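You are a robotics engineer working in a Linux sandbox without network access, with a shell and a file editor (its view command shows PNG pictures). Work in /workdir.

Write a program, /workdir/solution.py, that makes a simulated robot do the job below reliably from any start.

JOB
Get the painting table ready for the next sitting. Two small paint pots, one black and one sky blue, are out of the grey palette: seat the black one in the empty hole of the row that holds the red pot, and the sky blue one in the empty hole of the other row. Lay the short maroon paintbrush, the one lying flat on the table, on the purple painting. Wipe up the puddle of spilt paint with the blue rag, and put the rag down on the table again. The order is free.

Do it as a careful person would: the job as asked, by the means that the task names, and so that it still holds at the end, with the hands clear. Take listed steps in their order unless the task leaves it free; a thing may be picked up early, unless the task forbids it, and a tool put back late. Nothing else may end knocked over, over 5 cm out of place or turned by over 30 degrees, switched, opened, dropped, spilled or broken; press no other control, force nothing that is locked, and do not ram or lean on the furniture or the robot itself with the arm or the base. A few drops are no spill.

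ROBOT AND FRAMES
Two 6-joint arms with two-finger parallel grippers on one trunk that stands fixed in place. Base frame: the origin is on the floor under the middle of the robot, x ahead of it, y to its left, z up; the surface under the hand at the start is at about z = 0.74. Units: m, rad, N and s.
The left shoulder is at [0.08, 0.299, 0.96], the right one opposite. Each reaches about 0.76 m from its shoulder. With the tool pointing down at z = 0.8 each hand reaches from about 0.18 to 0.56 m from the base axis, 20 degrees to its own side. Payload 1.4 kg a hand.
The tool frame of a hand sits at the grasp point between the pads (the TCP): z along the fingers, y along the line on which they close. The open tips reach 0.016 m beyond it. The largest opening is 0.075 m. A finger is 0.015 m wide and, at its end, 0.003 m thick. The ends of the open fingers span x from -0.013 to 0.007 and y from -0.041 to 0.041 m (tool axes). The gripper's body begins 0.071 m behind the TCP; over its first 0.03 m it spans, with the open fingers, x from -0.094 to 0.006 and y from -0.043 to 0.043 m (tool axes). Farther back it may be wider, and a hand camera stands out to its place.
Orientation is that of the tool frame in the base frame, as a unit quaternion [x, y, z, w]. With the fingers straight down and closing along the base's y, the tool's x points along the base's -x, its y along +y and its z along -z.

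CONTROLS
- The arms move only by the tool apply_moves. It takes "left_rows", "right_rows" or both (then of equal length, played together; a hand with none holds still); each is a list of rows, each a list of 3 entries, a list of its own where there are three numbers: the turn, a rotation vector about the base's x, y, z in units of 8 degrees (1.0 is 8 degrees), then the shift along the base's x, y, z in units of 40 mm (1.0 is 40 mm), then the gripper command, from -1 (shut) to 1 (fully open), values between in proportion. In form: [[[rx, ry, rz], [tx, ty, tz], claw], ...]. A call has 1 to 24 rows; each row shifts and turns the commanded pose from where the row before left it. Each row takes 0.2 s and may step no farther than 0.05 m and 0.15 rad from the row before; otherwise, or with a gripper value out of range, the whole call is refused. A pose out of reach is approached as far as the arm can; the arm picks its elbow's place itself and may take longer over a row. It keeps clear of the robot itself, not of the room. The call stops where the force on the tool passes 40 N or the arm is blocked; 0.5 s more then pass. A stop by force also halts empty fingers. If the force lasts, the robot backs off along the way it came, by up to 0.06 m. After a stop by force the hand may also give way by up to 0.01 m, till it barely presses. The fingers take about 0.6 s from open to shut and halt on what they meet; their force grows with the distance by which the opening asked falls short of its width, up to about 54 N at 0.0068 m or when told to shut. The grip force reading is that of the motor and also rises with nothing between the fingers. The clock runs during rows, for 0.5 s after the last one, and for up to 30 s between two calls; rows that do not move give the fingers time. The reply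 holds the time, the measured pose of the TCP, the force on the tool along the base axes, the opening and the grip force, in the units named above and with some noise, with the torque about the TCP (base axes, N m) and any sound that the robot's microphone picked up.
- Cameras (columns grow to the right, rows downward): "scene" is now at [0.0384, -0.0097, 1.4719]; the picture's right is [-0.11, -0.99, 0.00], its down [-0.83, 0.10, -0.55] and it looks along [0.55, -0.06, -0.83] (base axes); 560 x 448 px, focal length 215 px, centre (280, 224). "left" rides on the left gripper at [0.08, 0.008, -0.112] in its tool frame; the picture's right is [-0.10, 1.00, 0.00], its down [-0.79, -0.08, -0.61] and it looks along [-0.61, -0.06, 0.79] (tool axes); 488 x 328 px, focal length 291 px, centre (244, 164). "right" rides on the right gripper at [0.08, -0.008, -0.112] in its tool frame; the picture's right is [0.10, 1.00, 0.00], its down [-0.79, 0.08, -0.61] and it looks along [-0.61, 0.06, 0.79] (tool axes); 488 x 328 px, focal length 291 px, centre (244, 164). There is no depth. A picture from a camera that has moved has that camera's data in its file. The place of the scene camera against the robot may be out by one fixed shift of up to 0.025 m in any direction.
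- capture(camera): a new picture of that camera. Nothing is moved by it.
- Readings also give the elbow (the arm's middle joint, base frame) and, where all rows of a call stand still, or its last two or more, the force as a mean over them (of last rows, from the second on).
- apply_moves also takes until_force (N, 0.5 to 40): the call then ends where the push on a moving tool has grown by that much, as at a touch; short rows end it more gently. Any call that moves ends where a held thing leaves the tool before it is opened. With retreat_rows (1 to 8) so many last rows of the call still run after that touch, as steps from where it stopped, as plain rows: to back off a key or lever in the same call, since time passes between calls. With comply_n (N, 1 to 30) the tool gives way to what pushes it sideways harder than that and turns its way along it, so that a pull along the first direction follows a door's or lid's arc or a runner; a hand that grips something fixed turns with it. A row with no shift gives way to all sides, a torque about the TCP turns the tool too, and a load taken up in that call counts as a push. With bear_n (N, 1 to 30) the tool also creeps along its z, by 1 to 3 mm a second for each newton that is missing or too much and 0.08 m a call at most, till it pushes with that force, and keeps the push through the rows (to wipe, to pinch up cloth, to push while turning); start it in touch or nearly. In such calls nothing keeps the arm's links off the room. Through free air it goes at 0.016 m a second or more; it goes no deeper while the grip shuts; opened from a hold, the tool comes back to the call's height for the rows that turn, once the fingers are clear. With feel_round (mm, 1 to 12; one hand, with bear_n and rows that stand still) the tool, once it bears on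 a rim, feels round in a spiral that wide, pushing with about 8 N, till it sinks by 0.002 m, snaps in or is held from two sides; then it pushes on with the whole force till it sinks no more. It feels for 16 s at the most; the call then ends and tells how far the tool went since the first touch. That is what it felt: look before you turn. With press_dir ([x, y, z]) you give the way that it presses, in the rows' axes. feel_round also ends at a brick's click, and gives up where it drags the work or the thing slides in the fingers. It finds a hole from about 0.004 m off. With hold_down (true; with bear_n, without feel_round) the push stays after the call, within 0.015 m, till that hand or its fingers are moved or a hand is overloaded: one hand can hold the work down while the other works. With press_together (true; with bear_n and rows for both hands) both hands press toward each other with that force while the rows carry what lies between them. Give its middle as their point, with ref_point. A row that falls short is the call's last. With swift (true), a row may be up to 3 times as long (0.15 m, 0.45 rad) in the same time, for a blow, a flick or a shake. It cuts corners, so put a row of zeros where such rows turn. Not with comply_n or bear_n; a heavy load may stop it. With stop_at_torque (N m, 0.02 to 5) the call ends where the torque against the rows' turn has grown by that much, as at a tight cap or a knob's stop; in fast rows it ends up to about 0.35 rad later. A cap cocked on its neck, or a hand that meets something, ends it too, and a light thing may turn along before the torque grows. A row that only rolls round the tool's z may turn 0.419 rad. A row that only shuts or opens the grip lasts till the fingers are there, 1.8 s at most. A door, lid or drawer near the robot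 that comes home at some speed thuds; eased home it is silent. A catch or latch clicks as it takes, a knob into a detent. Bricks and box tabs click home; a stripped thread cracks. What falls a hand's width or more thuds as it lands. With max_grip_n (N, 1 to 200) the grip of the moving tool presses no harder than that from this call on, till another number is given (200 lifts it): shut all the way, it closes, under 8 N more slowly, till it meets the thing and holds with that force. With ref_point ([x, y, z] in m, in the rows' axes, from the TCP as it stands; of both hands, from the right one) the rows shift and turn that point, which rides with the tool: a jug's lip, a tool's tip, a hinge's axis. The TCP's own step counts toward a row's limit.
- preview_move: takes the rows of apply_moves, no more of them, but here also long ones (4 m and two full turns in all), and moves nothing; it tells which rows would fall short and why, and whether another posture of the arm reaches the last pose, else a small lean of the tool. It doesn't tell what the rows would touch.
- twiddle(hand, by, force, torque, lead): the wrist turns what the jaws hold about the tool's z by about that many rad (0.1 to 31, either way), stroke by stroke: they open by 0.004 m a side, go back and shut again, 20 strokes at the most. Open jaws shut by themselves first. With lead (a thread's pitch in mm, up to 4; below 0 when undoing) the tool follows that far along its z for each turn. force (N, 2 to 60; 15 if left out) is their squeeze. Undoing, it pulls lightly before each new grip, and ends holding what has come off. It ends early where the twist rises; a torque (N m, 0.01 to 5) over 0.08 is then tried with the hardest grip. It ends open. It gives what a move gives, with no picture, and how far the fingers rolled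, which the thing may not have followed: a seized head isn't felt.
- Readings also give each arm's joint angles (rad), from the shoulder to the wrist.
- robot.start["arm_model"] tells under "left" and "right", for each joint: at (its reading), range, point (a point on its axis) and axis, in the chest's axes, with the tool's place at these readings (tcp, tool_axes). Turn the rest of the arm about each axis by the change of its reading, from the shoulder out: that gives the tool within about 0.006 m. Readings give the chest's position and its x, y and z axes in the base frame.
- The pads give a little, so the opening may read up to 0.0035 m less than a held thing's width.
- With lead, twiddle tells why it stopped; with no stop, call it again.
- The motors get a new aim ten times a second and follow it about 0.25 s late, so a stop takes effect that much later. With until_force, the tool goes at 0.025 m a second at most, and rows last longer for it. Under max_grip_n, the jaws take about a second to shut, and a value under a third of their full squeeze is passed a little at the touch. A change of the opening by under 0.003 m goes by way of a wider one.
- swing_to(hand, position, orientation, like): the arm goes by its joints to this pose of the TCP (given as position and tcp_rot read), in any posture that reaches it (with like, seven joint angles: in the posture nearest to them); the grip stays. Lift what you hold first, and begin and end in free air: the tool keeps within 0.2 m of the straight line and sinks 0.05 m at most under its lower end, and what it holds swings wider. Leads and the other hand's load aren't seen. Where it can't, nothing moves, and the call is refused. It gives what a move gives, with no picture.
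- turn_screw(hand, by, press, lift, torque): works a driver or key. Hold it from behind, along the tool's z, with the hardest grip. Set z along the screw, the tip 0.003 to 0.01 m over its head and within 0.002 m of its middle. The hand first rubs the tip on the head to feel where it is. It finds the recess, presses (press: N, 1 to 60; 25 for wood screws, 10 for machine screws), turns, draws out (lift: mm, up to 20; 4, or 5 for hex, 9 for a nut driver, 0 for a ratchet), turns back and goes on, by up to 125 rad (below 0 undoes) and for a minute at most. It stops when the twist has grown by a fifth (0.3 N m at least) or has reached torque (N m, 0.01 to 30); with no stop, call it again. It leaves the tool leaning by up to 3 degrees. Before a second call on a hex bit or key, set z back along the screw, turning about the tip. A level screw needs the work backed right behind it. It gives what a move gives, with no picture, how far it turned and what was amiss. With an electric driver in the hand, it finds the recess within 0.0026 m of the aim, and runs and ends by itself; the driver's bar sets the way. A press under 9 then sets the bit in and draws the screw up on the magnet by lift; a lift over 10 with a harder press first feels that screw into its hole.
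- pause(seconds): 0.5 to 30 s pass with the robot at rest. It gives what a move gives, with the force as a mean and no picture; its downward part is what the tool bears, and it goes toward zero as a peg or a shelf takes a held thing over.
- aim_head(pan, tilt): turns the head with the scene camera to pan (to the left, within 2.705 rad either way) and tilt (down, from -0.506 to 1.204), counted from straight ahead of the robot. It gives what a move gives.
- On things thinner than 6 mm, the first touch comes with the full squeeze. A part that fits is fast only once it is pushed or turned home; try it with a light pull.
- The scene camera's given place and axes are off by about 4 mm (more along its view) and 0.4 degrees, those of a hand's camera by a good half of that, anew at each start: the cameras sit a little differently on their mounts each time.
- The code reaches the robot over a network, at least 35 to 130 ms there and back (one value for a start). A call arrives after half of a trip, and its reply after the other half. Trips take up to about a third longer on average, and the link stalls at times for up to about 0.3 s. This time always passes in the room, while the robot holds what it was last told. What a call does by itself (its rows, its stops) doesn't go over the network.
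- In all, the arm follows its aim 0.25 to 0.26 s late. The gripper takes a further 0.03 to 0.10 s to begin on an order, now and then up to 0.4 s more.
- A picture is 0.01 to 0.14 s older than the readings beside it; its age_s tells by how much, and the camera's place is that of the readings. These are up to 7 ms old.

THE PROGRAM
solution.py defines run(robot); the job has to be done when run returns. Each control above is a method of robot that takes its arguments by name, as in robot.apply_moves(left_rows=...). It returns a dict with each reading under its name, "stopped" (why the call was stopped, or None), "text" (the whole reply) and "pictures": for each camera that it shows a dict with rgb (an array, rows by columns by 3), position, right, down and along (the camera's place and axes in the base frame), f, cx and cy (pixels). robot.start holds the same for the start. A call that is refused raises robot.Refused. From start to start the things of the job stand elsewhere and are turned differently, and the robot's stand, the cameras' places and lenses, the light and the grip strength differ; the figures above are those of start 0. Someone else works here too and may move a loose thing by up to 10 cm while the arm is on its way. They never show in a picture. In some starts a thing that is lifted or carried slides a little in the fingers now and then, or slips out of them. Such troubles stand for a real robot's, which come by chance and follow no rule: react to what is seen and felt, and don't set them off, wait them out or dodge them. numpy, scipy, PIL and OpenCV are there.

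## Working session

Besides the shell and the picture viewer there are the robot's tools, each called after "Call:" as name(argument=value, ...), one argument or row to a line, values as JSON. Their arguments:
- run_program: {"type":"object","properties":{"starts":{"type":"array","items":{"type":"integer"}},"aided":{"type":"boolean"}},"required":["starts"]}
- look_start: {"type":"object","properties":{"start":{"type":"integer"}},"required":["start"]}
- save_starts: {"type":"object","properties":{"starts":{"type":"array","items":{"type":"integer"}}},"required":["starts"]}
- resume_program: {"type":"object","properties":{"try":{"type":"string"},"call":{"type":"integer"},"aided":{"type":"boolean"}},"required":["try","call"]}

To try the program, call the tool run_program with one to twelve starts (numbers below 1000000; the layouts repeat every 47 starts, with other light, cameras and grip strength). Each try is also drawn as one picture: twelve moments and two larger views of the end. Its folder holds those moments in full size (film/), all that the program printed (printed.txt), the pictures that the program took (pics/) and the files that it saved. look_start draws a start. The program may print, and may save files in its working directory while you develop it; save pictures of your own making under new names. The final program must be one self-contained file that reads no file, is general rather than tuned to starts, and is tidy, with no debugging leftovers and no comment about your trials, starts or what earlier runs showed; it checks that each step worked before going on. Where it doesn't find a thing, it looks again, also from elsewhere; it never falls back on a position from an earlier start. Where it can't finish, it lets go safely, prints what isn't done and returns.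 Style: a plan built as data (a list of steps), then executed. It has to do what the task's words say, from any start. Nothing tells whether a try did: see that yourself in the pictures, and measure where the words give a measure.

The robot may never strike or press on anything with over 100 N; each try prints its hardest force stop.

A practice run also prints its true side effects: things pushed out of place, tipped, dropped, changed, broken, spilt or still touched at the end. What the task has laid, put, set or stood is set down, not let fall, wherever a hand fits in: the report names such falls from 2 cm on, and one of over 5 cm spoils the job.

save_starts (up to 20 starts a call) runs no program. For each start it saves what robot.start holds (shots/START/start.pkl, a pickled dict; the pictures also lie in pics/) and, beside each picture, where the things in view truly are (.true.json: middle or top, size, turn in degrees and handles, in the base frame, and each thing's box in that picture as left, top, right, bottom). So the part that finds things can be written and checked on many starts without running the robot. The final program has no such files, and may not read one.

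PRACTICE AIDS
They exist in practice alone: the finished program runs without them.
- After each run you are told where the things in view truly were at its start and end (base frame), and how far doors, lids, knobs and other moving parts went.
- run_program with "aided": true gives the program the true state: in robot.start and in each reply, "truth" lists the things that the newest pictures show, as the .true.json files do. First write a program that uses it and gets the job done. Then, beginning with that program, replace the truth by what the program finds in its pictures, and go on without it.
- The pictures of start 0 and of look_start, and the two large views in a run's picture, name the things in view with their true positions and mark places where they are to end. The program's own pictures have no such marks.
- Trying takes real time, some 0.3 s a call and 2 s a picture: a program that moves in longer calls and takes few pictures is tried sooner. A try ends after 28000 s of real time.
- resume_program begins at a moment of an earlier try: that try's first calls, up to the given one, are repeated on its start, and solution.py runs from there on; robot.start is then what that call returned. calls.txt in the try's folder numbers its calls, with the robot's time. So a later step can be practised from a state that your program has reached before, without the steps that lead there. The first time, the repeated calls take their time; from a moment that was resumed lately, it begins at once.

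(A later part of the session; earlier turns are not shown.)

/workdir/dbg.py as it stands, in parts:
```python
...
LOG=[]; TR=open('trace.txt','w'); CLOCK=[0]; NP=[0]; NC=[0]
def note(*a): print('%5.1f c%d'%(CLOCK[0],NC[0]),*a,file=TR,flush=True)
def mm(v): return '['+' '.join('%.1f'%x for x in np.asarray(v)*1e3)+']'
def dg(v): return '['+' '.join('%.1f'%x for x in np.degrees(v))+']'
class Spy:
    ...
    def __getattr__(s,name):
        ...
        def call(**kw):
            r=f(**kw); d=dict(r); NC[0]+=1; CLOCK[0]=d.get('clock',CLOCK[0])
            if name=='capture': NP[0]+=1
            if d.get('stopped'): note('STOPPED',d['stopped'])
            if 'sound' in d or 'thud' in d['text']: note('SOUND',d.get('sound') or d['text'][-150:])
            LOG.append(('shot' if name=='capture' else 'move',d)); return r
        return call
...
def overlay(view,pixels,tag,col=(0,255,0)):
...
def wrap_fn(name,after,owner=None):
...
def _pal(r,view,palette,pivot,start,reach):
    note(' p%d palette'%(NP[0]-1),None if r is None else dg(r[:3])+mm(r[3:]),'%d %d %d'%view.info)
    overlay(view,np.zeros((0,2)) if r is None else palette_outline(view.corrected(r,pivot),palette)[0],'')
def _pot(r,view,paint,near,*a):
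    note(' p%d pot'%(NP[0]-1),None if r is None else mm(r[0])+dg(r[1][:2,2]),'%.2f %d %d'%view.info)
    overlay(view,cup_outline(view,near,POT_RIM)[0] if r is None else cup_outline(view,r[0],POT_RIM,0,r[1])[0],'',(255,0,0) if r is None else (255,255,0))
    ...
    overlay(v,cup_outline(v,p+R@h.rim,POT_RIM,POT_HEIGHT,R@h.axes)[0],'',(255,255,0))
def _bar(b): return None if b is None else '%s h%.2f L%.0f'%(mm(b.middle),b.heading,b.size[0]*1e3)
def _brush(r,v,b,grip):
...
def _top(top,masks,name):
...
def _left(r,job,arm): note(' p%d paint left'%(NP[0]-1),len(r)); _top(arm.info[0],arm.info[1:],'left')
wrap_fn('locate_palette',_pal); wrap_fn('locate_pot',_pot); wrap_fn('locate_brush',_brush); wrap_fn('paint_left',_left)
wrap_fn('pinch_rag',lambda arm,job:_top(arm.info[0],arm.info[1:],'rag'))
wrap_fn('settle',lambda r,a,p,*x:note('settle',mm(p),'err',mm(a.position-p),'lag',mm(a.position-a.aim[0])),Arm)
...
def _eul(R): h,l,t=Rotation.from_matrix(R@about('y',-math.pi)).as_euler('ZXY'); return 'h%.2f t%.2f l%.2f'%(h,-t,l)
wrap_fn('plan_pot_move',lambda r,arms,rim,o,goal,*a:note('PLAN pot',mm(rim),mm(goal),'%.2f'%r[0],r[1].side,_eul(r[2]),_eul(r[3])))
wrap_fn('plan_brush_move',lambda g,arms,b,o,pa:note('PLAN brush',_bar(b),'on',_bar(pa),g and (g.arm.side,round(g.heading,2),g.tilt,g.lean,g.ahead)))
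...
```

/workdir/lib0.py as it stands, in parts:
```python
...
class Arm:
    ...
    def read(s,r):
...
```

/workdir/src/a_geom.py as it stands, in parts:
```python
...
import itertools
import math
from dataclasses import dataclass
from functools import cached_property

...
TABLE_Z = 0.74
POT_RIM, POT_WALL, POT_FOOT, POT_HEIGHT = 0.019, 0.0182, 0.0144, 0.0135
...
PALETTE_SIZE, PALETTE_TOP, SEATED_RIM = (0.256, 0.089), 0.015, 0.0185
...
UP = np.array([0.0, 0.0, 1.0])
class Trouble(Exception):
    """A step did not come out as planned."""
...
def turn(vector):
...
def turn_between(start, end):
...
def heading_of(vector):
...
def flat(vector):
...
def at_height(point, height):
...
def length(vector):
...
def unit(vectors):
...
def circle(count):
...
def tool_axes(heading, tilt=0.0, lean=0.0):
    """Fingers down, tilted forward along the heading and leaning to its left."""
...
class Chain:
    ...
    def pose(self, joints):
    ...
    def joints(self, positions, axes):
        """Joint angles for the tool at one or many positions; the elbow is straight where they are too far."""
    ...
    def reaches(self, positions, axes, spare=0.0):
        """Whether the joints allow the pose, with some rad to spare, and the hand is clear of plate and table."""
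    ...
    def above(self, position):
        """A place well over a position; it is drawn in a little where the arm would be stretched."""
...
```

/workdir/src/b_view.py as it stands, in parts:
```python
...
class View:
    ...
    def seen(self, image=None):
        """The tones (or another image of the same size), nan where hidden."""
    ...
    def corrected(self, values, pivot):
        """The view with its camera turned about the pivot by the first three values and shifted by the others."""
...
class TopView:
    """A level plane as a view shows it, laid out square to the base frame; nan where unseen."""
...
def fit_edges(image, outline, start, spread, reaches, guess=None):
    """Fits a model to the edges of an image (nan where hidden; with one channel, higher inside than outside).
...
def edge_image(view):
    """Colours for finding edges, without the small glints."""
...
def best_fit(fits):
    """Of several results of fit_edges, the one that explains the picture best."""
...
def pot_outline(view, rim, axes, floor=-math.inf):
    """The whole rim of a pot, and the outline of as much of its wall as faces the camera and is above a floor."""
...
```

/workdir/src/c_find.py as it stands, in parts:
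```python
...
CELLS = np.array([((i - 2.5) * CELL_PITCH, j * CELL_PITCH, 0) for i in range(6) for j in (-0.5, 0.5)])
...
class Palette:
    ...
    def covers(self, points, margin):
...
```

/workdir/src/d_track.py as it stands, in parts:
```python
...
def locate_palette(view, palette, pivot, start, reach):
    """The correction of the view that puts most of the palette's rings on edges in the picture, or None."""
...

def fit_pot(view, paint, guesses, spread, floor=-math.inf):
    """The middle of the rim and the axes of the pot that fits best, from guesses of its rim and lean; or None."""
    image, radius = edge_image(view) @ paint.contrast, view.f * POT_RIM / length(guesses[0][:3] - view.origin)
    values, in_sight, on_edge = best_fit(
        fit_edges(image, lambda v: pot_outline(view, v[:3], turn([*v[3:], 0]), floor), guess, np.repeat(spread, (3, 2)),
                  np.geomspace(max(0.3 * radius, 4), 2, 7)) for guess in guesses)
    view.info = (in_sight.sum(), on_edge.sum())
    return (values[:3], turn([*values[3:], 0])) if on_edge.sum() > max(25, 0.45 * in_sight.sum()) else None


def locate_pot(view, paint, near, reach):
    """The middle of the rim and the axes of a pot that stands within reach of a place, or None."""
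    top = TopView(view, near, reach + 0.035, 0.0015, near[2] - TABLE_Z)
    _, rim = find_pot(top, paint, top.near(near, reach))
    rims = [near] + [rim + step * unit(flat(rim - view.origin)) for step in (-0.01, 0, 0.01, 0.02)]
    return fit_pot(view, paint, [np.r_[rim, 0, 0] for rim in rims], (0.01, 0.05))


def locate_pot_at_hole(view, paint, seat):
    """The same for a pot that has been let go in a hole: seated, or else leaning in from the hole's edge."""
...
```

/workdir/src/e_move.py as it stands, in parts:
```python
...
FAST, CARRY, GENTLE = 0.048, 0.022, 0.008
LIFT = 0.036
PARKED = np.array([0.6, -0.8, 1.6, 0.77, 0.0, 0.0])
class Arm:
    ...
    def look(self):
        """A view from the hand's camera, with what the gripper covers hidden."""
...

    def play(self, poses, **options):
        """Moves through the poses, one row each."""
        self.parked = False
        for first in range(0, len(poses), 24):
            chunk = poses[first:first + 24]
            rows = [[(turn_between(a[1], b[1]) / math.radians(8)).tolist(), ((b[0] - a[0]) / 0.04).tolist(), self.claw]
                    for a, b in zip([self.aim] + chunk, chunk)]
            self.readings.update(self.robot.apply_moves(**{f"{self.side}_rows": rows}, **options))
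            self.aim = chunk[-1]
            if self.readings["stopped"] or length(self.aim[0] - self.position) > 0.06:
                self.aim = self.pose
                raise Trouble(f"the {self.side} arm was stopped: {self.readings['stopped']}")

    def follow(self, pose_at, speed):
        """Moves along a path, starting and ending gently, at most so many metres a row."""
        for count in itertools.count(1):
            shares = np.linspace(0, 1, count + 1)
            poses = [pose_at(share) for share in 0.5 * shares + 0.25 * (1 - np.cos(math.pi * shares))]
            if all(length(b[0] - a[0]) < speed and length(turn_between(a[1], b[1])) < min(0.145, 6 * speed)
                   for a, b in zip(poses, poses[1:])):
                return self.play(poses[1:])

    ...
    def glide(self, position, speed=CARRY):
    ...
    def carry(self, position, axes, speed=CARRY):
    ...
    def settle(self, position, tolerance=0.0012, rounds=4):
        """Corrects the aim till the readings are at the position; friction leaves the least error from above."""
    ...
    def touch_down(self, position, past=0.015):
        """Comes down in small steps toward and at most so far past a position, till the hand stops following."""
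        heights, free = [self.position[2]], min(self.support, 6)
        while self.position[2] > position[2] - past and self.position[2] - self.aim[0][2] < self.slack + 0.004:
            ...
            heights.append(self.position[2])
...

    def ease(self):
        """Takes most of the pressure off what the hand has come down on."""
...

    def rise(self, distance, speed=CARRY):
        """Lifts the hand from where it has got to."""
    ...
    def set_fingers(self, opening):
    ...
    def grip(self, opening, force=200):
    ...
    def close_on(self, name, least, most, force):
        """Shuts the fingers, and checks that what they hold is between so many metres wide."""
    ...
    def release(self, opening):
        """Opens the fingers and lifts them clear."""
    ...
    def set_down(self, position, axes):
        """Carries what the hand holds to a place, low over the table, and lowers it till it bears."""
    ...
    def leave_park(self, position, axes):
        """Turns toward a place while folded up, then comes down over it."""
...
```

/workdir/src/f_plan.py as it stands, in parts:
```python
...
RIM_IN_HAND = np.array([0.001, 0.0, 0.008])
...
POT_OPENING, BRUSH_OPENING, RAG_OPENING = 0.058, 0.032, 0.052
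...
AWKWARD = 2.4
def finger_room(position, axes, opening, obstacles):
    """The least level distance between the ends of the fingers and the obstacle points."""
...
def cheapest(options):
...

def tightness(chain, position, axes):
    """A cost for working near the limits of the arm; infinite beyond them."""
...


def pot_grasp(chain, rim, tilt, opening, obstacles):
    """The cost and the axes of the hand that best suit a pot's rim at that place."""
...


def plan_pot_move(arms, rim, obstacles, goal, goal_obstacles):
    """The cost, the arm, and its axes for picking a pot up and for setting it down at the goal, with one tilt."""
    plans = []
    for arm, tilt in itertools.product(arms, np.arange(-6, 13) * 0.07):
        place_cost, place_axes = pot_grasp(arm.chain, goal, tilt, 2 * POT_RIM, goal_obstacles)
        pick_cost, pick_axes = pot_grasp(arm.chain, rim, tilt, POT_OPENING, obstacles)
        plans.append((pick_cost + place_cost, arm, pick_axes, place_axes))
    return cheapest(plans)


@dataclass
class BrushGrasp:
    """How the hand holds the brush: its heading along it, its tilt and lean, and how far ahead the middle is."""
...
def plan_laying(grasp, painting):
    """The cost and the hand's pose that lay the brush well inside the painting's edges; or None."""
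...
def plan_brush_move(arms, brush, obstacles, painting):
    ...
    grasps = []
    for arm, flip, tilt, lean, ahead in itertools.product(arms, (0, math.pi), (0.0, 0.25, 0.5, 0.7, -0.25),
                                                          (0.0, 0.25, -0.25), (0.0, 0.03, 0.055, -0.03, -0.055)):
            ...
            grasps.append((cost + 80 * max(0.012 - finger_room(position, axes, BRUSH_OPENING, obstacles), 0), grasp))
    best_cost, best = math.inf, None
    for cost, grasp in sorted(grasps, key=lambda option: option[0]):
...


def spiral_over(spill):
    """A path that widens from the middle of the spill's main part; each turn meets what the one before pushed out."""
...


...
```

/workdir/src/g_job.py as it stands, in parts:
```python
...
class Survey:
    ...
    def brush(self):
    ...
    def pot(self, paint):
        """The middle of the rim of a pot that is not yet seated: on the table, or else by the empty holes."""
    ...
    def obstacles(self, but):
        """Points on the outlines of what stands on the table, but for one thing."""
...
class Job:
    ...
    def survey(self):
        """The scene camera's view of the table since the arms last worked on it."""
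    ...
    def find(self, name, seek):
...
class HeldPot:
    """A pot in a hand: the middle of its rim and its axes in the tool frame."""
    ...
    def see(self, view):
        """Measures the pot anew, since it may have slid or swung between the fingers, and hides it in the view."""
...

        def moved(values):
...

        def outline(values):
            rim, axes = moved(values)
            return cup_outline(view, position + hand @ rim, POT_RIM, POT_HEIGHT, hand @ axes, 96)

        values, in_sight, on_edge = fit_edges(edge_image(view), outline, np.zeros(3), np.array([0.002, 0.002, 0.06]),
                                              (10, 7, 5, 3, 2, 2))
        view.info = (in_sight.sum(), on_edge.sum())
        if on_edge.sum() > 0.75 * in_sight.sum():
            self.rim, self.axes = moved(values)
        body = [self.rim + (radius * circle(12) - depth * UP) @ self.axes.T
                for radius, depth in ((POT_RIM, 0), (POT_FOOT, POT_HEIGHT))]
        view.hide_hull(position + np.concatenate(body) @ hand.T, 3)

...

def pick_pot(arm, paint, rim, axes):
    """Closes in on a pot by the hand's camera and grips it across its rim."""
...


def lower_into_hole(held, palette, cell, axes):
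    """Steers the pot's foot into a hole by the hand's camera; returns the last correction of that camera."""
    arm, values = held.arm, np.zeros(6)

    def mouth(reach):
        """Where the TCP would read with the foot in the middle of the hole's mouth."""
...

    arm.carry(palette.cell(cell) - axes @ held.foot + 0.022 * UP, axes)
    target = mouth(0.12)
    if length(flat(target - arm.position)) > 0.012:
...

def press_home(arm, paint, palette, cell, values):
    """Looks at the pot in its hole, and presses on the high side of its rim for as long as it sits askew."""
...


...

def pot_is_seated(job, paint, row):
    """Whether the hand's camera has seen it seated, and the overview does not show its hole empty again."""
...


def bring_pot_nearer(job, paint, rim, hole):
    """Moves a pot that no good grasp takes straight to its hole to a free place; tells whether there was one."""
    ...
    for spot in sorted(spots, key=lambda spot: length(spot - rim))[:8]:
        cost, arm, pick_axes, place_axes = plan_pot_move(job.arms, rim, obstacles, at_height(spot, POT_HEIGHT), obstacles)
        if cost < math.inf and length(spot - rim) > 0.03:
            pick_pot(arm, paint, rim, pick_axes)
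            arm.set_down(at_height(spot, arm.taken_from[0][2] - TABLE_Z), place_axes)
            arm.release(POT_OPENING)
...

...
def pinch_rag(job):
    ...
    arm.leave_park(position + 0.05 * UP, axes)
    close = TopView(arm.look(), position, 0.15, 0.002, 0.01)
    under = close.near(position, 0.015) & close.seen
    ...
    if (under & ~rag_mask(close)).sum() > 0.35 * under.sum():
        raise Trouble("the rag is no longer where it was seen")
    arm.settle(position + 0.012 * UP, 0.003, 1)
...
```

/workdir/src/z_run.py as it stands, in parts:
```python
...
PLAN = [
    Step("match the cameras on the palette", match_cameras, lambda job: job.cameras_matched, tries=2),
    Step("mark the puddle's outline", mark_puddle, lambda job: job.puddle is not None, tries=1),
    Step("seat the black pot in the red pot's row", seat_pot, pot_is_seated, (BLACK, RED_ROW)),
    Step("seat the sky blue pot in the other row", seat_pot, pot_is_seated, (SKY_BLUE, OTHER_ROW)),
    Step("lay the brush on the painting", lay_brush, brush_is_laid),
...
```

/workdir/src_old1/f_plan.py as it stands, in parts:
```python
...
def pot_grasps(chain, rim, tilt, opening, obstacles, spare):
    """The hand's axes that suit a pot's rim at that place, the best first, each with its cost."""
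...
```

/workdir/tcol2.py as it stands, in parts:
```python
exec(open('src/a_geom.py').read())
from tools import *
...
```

View /workdir/tmp/a.png

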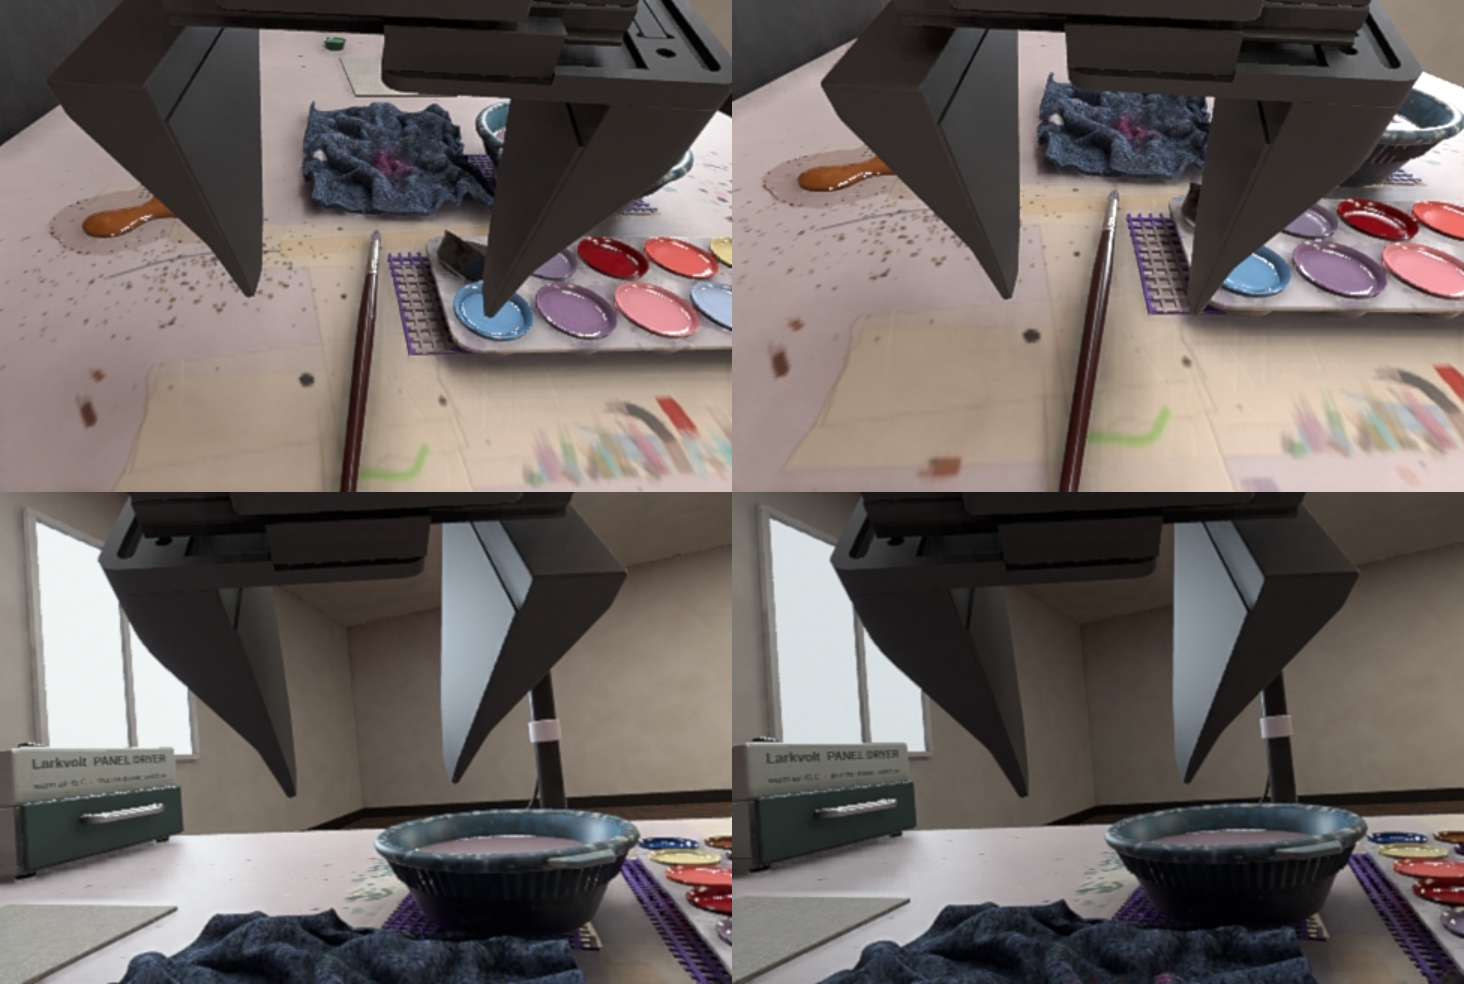

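```bash
cd /workdir && python - <<'E'
def sub(f,a,b):
    s=open(f).read(); assert s.count(a)==1,(f,a,s.count(a)); open(f,'w').write(s.replace(a,b))
def between(f,a,b,new):
    s=open(f).read(); i=s.index(a); j=s.index(b,i); open(f,'w').write(s[:i]+new+s[j:])
# ---- tracking
sub('src/d_track.py','def locate_pot(view, paint, near, reach):','def locate_pot(view, paint, near, reach, floor=-math.inf):')
sub('src/d_track.py','for rim in rims], (0.01, 0.05))','for rim in rims], (0.01, 0.05), floor)')
sub('src/d_track.py','def fit_pot(view, paint, guesses, spread, floor=-math.inf):','def fit_pot(view, paint, guesses, spread, floor):')
# ---- moving
between('src/e_move.py','    def play(self','    def follow','''    def rows(self, poses):
        return {f"{self.side}_rows": [
            [(turn_between(a[1], b[1]) / math.radians(8)).tolist(), ((b[0] - a[0]) / 0.04).tolist(), self.claw]
            for a, b in zip([self.aim] + poses, poses)]}

    def gets_to(self, position, axes):
        """Whether the robot itself finds the pose in reach, also a little nearer to its own body."""
        over = self.chain.joints(self.chain.above(position), axes)
        turned = np.r_[over[0], PARKED[1:]]
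        way = [self.chain.pose(joints) for joints in np.r_[np.linspace(self.chain.joints(*self.aim), turned, 3)[1:],
                                                           np.linspace(turned, over, 6)[1:]]]
        descent = [(position + [-0.008, 0, height], axes) for height in (0.06, 0.03, -0.004)]
        short = re.search(r"fall short: row ([\\d, ]+)", self.robot.preview_move(**self.rows(way + descent))["text"])
        return short is None or int(short[1].split(",")[-1]) <= len(way)

    def play(self, poses, **options):
        """Moves through the poses, one row each."""
        self.parked = False
        for first in range(0, len(poses), 24):
            chunk = poses[first:first + 24]
            self.readings.update(self.robot.apply_moves(**self.rows(chunk), **options))
            self.aim = chunk[-1]
            if self.readings["stopped"] or length(self.aim[0] - self.position) > 0.06:
                self.aim = self.pose
                raise Trouble(f"the {self.side} arm was stopped: {self.readings['stopped'] or 'it fell short'}")

''')
sub('src/a_geom.py','import math\n','import math\nimport re\n')
between('src/e_move.py','        heights, free =','    def ease','''        heights, free = [self.position[2]], np.clip(self.support, 0, 6)
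        while self.position[2] > position[2] - past:
            self.glide(self.aim[0] + 0.5 * flat(position - self.position).clip(-0.002, 0.002) - 0.003 * UP, GENTLE)
            heights.append(self.position[2])
            stalled = len(heights) > 2 and heights[-3] - heights[-1] < 0.0018
            lead = min(heights[-1], position[2] + 0.005) - self.aim[0][2]
            if lead > (0.65 * self.slack if stalled else self.slack + 0.004) or self.support > free + 10:
                break

''')
# ---- planning
between('src/f_plan.py','def tightness','def tightness','''def cheapest_confirmed(options, confirmed):
    """The cheapest option that passes a test, of which only so many are made; failing that, the cheapest of all."""
    ranked = sorted(options, key=lambda option: option[0])
    return next((option for option in ranked[:80] if confirmed(*option[1:])), cheapest(ranked))


''')
between('src/f_plan.py','def pot_grasp','@dataclass\nclass BrushGrasp','''def pot_grasps(chain, rim, tilt, opening, obstacles):
    """The costs and the axes of the hand for the ways to hold a pot's rim at that place."""
    for skew in np.arange(-1.6, 1.61, 0.1):
        axes = tool_axes(heading_of(rim - chain.base) + skew, tilt)
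        position = rim - axes @ RIM_IN_HAND
        cost = tightness(chain, position, axes) + 0.3 * abs(skew) + 0.8 * abs(tilt)
        if cost < math.inf:
            yield cost + 80 * max(0.012 - finger_room(position, axes, opening, obstacles), 0), axes


def plan_pot_move(arms, rim, obstacles, goal, goal_obstacles):
    """The cost, the arm, and its axes for picking a pot up and for setting it down at the goal; or None."""
    plans = []
    for arm, tilt in itertools.product(arms, np.arange(-9, 13) * 0.07):
        place = cheapest(pot_grasps(arm.chain, goal, tilt, 2 * POT_RIM, goal_obstacles))
        if place:
            plans += [(cost + place[0], arm, axes, place[1])
                      for cost, axes in pot_grasps(arm.chain, rim, tilt, POT_OPENING, obstacles)]
    return cheapest_confirmed(plans, lambda arm, axes, _: arm.gets_to(rim - axes @ RIM_IN_HAND, axes))


''')
between('src/f_plan.py','    best_cost, best = math.inf, None','def spiral_over','''    plans = []
    for cost, grasp in sorted(grasps, key=lambda option: option[0]):
        laying = plan_laying(grasp, painting) if len(plans) < 12 or cost < min(plan[0] for plan in plans) else None
        if laying:
            plans.append((cost + laying[0], grasp))
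    best = cheapest_confirmed(plans, lambda grasp: grasp.arm.gets_to(*grasp.pose(brush.middle, grasp.heading, grasp.lean)))
    return best and best[1]


''')
sub('src/f_plan.py','(0.0, 0.25, 0.5, 0.7, -0.25),','(0.0, 0.25, 0.5, 0.7, -0.25, -0.5),')
# ---- job
between('src/g_job.py','        def outline(values):\n            rim, axes = moved','        body = [self.rim','''        def outline(values):
            rim, axes = moved(values)
            return pot_outline(view, position + hand @ rim, hand @ axes)

        image, spread = edge_image(view), np.array([0.0008, 0.0008, 0.04])
        values, in_sight, on_edge = best_fit(
            fit_edges(image, outline, np.zeros(3), spread, (8, 6, 4, 3, 2, 2), np.array([0.003, 0.002, 0]) * slid)
            for slid in (0, -1, 1, -2, 2))
        view.info = (in_sight.sum(), on_edge.sum())
        if on_edge.sum() > 0.6 * in_sight.sum():
            self.rim, self.axes = moved(values)
''')
between('src/g_job.py','def pick_pot','def lower_into_hole','''def grip_pot(arm, paint, rim, reach, floor=-math.inf):
    """Closes in on a pot by the hand's camera, grips it across its rim and lifts it."""
    axes = arm.aim[1]
    back = unit(UP - axes[:, 2])
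    for gap in (0.018, 0.0, 0.0, 0.0, 0.0, None):
        fit, reach = locate_pot(arm.look(), paint, rim, reach, floor), 0.012
        if fit is None:
            raise Trouble("the pot is no longer where it was seen")
        (rim, pot_axes), (position, hand) = fit, arm.pose
        target = rim - hand @ RIM_IN_HAND
        miss = (target - position) @ hand
        if (abs(miss) < [0.0032, 0.004, 0.0027]).all() and target[2] - position[2] < 0.0018:
            break
        if gap is None and length(miss) > 0.005 or not arm.chain.reaches(target, axes):
            raise Trouble("the fingers do not get round the pot")
        if gap:
            arm.glide(arm.aim[0] + flat(target + 0.05 * back - position))
        if gap is not None:
            arm.settle(target + gap * back, 0.0018, 2)
    arm.close_on("the pot", 0.03, 0.042, 20)
    held = HeldPot(arm, (rim - position) @ hand * [1, 0, 1], hand.T @ pot_axes)
    arm.rise(LIFT)
    held.see(arm.look())
    return held


def pick_pot(arm, paint, rim, axes):
    arm.set_fingers(POT_OPENING)
    arm.leave_park(rim - axes @ RIM_IN_HAND + 0.06 * unit(UP - axes[:, 2]), axes)
    return grip_pot(arm, paint, rim, 0.05)


''')
between('src/g_job.py','def press_home','def pot_is_seated','''def press_rim(arm, rim, axes, values):
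    """Presses on the high side of a pot's rim with the shut fingers."""
    high = rim + 0.9 * POT_RIM * unit(UP - axes[2, 2] * axes[:, 2])
    target = high - values[3:] - turn(values[:3]) @ arm.pose[1] @ [0.001, 0, 0.0145]
    arm.grip(0, 5)
    arm.settle(target + 0.008 * UP, 0.0015, 3)
    arm.touch_down(target)
    arm.rise(0.02)


def see_pot_home(arm, paint, palette, cell, held):
    """Puts a held pot in its hole; then looks at it, and takes it up again or presses on it till it is seated."""
    seat, axes, values = palette.cell(cell, SEATED_RIM), arm.aim[1], np.zeros(6)
    filled = replace(palette, empty=tuple(other for other in palette.empty if other != cell))
    for _ in range(4):
        if held:
            values = lower_into_hole(held, palette, cell)
            arm.release(2 * POT_RIM + 0.007)
        arm.set_fingers(POT_OPENING)
        arm.glide(seat + 0.042 * UP + 0.015 * unit(flat(axes[:, 0])) - values[3:], GENTLE)
        view, held = arm.look(), None
        values = locate_palette(view, filled, arm.position, values, 0.024)
        fit = values is not None and locate_pot_at_hole(view.corrected(values, arm.position), paint, seat)
        if not fit:
            raise Trouble("the pot is not in its hole")
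        rim, pot_axes = fit
        if length(rim - seat) < 0.0035 and pot_axes[2, 2] > math.cos(0.14):
            return
        if rim[2] > seat[2] + 0.004:
            arm.set_fingers(2 * POT_RIM + 0.012)
            held = grip_pot(arm, paint, rim - values[3:], 0.01, TABLE_Z + PALETTE_TOP - values[5])
        else:
            press_rim(arm, rim, pot_axes, values)
    raise Trouble("the pot sits askew")


def seat_pot(job, paint, row):
    palette = job.find("the palette", lambda survey: survey.palette)
    rim = job.find("the pot", lambda survey: survey.pot(paint))
    cell = job.holes[row]
    goal = palette.cell(cell, SEATED_RIM + 0.007)
    neighbours = np.concatenate([palette.cell(i) + POT_RIM * circle(24) for i in range(len(CELLS)) if i != cell])
    on_palette = palette.covers(rim, 0.0)
    plan = plan_pot_move(job.arms, rim, neighbours if on_palette else job.survey.obstacles(paint), goal, neighbours)
    if (plan is None or plan[0] > AWKWARD) and not on_palette and bring_pot_nearer(job, paint, rim, goal):
        return
    if plan is None:
        raise Trouble("the pot or its hole is out of reach")
    _, arm, pick_axes, seat_axes = plan
    if length(flat(rim - goal)) < 0.012:
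        held = None
        arm.set_fingers(POT_OPENING)
        arm.leave_park(goal + 0.05 * UP, seat_axes)
    else:
        held = pick_pot(arm, paint, rim, pick_axes)
        arm.carry(palette.cell(cell) - seat_axes @ held.foot + 0.022 * UP, seat_axes)
    see_pot_home(arm, paint, palette, cell, held)
    job.seated.add(row)


''')
sub('src/a_geom.py','from dataclasses import dataclass','from dataclasses import dataclass, replace')
sub('src/g_job.py','def lower_into_hole(held, palette, cell, axes):','def lower_into_hole(held, palette, cell):')
sub('src/g_job.py','    arm, values = held.arm, np.zeros(6)','    arm, axes, values = held.arm, held.arm.aim[1], np.zeros(6)')
sub('src/g_job.py','''    arm.carry(palette.cell(cell) - axes @ held.foot + 0.022 * UP, axes)
    target = mouth(0.12)''','''    target = mouth(0.12)''')
between('src/g_job.py','        cost, arm, pick_axes, place_axes = plan_pot_move(job.arms, rim, obstacles, at_height(spot','            arm.set_down(at_height(spot','''        plan = length(spot - rim) > 0.03 and plan_pot_move(job.arms, rim, obstacles, at_height(spot, POT_HEIGHT), obstacles)
        if plan:
            _, arm, pick_axes, place_axes = plan
            pick_pot(arm, paint, rim, pick_axes)
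''')
between('src/g_job.py','    close = TopView(arm.look(), position, 0.15, 0.002, 0.01)','        raise Trouble("the rag is no longer','''    close = TopView(arm.look(), position, 0.02, 0.002, 0.01)
    arm.info = (close.tone[close.seen].min(axis=-1) > 0.5).sum(), close.seen.sum()
    if (close.tone[close.seen].min(axis=-1) > 0.5).sum() > 0.35 * close.seen.sum():
''')
# ---- debug
s=open('dbg.py').read()
s=s.replace("'%d %d %d'%view.info)","'%d %d'%view.info)")
i,j=s.index('def _pot('),s.index('def _bar(')
s=s[:i]+'''def _pot(r,view,paint,guesses,spread,floor):
    note(' p%d pot'%(NP[0]-1),None if r is None else mm(r[0])+dg(r[1][:2,2]),'%d %d'%view.info,'guess',mm(guesses[0][:3]))
    overlay(view,pot_outline(view,*(r or (guesses[0][:3],np.eye(3))),floor)[0][::2],'',(255,0,0) if r is None else (255,255,0))
def _held(r,h,v):
    note('   held',mm(h.rim),dg(h.axes[:,2]),'%d %d'%v.info,'tcp',mm(h.arm.position)); p,R=h.arm.pose
    overlay(v,pot_outline(v,p+R@h.rim,R@h.axes)[0][::2],'',(255,255,0))
'''+s[j:]
s=s.replace("wrap_fn('locate_pot',_pot)","wrap_fn('fit_pot',_pot)")
s=s.replace("wrap_fn('pinch_rag',lambda arm,job:_top(arm.info[0],arm.info[1:],'rag'))","wrap_fn('pinch_rag',lambda arm,job:note('rag light',*arm.info))\nwrap_fn('gets_to',lambda r,a,p,R:r or note('   no reach',a.side,mm(p),_eul(R)),Arm)")
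s=s.replace("lambda r,arms,rim,o,goal,*a:note('PLAN pot',mm(rim),mm(goal),'%.2f'%r[0],r[1].side,_eul(r[2]),_eul(r[3])))","lambda r,arms,rim,o,goal,*a:note('PLAN pot',mm(rim),mm(goal),*(('%.2f'%r[0],r[1].side,_eul(r[2]),_eul(r[3])) if r else [None])))")
s=s.replace("LOG.append(('shot' if name=='capture' else 'move',d)); return r","if name!='preview_move': LOG.append(('shot' if name=='capture' else 'move',d))\n            return r")
open('dbg.py','w').write(s)
E
grep -n "cup_outline" src/*.py dbg.py; cat > only.py <<'E'
RUN,SHIFT,SEATED='014_start12',[9,-5.7,8.1],()
for _s in PLAN: _s.tries=min(_s.tries,3)
E
cat resume.py | head -3; ./mk.sh dbg.py only.py resume.py && python -c "import solution"; sed -n 66,70p runs/014_start12/calls.txt
```

```text
# resume support: state from an earlier run's log
import sys; sys.path.insert(0,'/workdir'); import tools
_init=Job.__init__
66 117.7 s apply_moves
67 120.3 s apply_moves
68 121.4 s aim_head
69 121.5 s capture
70 129.7 s apply_moves
```

```bash
cd /workdir && cat only.py && cat resume.py && cat mk.sh && wc -l src/*.py && ls runs | tail -20
```

```text
RUN,SHIFT,SEATED='014_start12',[9,-5.7,8.1],()
for _s in PLAN: _s.tries=min(_s.tries,3)
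# resume support: state from an earlier run's log
import sys; sys.path.insert(0,'/workdir'); import tools
_init=Job.__init__
def _job(self,robot):
    st=tools.load(int(RUN.split('start')[1].split('_')[0])%47); s0=dict(robot.start); robot.start={**st,**s0}
    _init(self,robot); self.camera_shift=np.array(SHIFT)/1e3; self.cameras_matched=True
    P=[x for x in tools.pics('/workdir/runs/'+RUN) if x[1]=='scene']; keep=dict(self.readings); self.readings.update(P[1][3])
    sv=Survey(self,scene_view(P[1][2],self.camera_shift,self.arms)); sv.palette; self.puddle=self.spill=sv.puddle; self.seated=set(SEATED); self.readings.update(keep)
    for a in self.arms: a.parked=True
Job.__init__=_job
#!/bin/sh
cd /workdir
cat src/*.py "$@" > solution.py && python -m py_compile solution.py
  165 src/a_geom.py
  223 src/b_view.py
  252 src/c_find.py
   48 src/d_hide.py
   87 src/d_track.py
  187 src/e_move.py
  158 src/f_plan.py
  444 src/g_job.py
   55 src/z_run.py
 1619 total
007_start12
007_start18
007_start19
007_start3
007_start32
007_start44
007_start45
007_start54
007_start9
008_start0
008_start4
009_start4
010_start0
011_start0
011_start4
012_start2
013_start2
014_start1
014_start12
015_start1
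```

Call:
resume_program(
  try="014_start12",
  call=67,
  aided=true,
)

```text
start 12: the program ran to its end; ended at 589 s after 287 calls; force stops 0; side effects: none; picture: runs/016_start12/film.png
truly, at the start (base frame, m): black paint pot middle [0.503, 0.009, 0.748], turned -31.0 degrees; near right palette socket top [0.638, -0.056, 0.743], turned 135.0 degrees; sky blue paint pot middle [0.406, -0.071, 0.748], turned -131.0 degrees; far right palette socket top [0.608, -0.085, 0.743], turned 135.0 degrees; short maroon paintbrush middle [0.553, -0.05, 0.744], turned 35.0 degrees; painted canvas panel middle [0.394, -0.405, 0.742], turned 135.0 degrees; paint rag middle [0.74, 0.08, 0.749]; painting table top [0.625, -0.109, 0.74], turned 135.0 degrees; tablet middle [0.571, 0.541, 1.034], turned 136.0 degrees; mauve paint pot middle [0.637, -0.116, 0.751], turned -40.0 degrees; pink paint pot middle [0.666, -0.146, 0.751], turned -77.0 degrees; grey paint pot middle [0.667, -0.087, 0.751], turned -77.0 degrees
truly, at the end (base frame, m): black paint pot middle [0.651, -0.049, 0.756], turned -76.0 degrees; near right palette socket top [0.647, -0.048, 0.743], turned 131.0 degrees; sky blue paint pot middle [0.615, -0.075, 0.751], turned -166.0 degrees; far right palette socket top [0.615, -0.075, 0.743], turned 131.0 degrees; short maroon paintbrush middle [0.439, -0.442, 0.748], turned 30.0 degrees; painted canvas panel middle [0.394, -0.404, 0.742], turned 135.0 degrees; paint rag middle [0.737, 0.083, 0.749]; painting table top [0.625, -0.109, 0.74], turned 135.0 degrees; tablet middle [0.571, 0.541, 1.034], turned 136.0 degrees
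seat the black pot in the red pot's row: the fingers missed the pot
seat the black pot in the red pot's row: the fingers missed the pot
seat the black pot in the red pot's row: the fingers do not get round the pot
Not done: seat the black pot in the red pot's row
```

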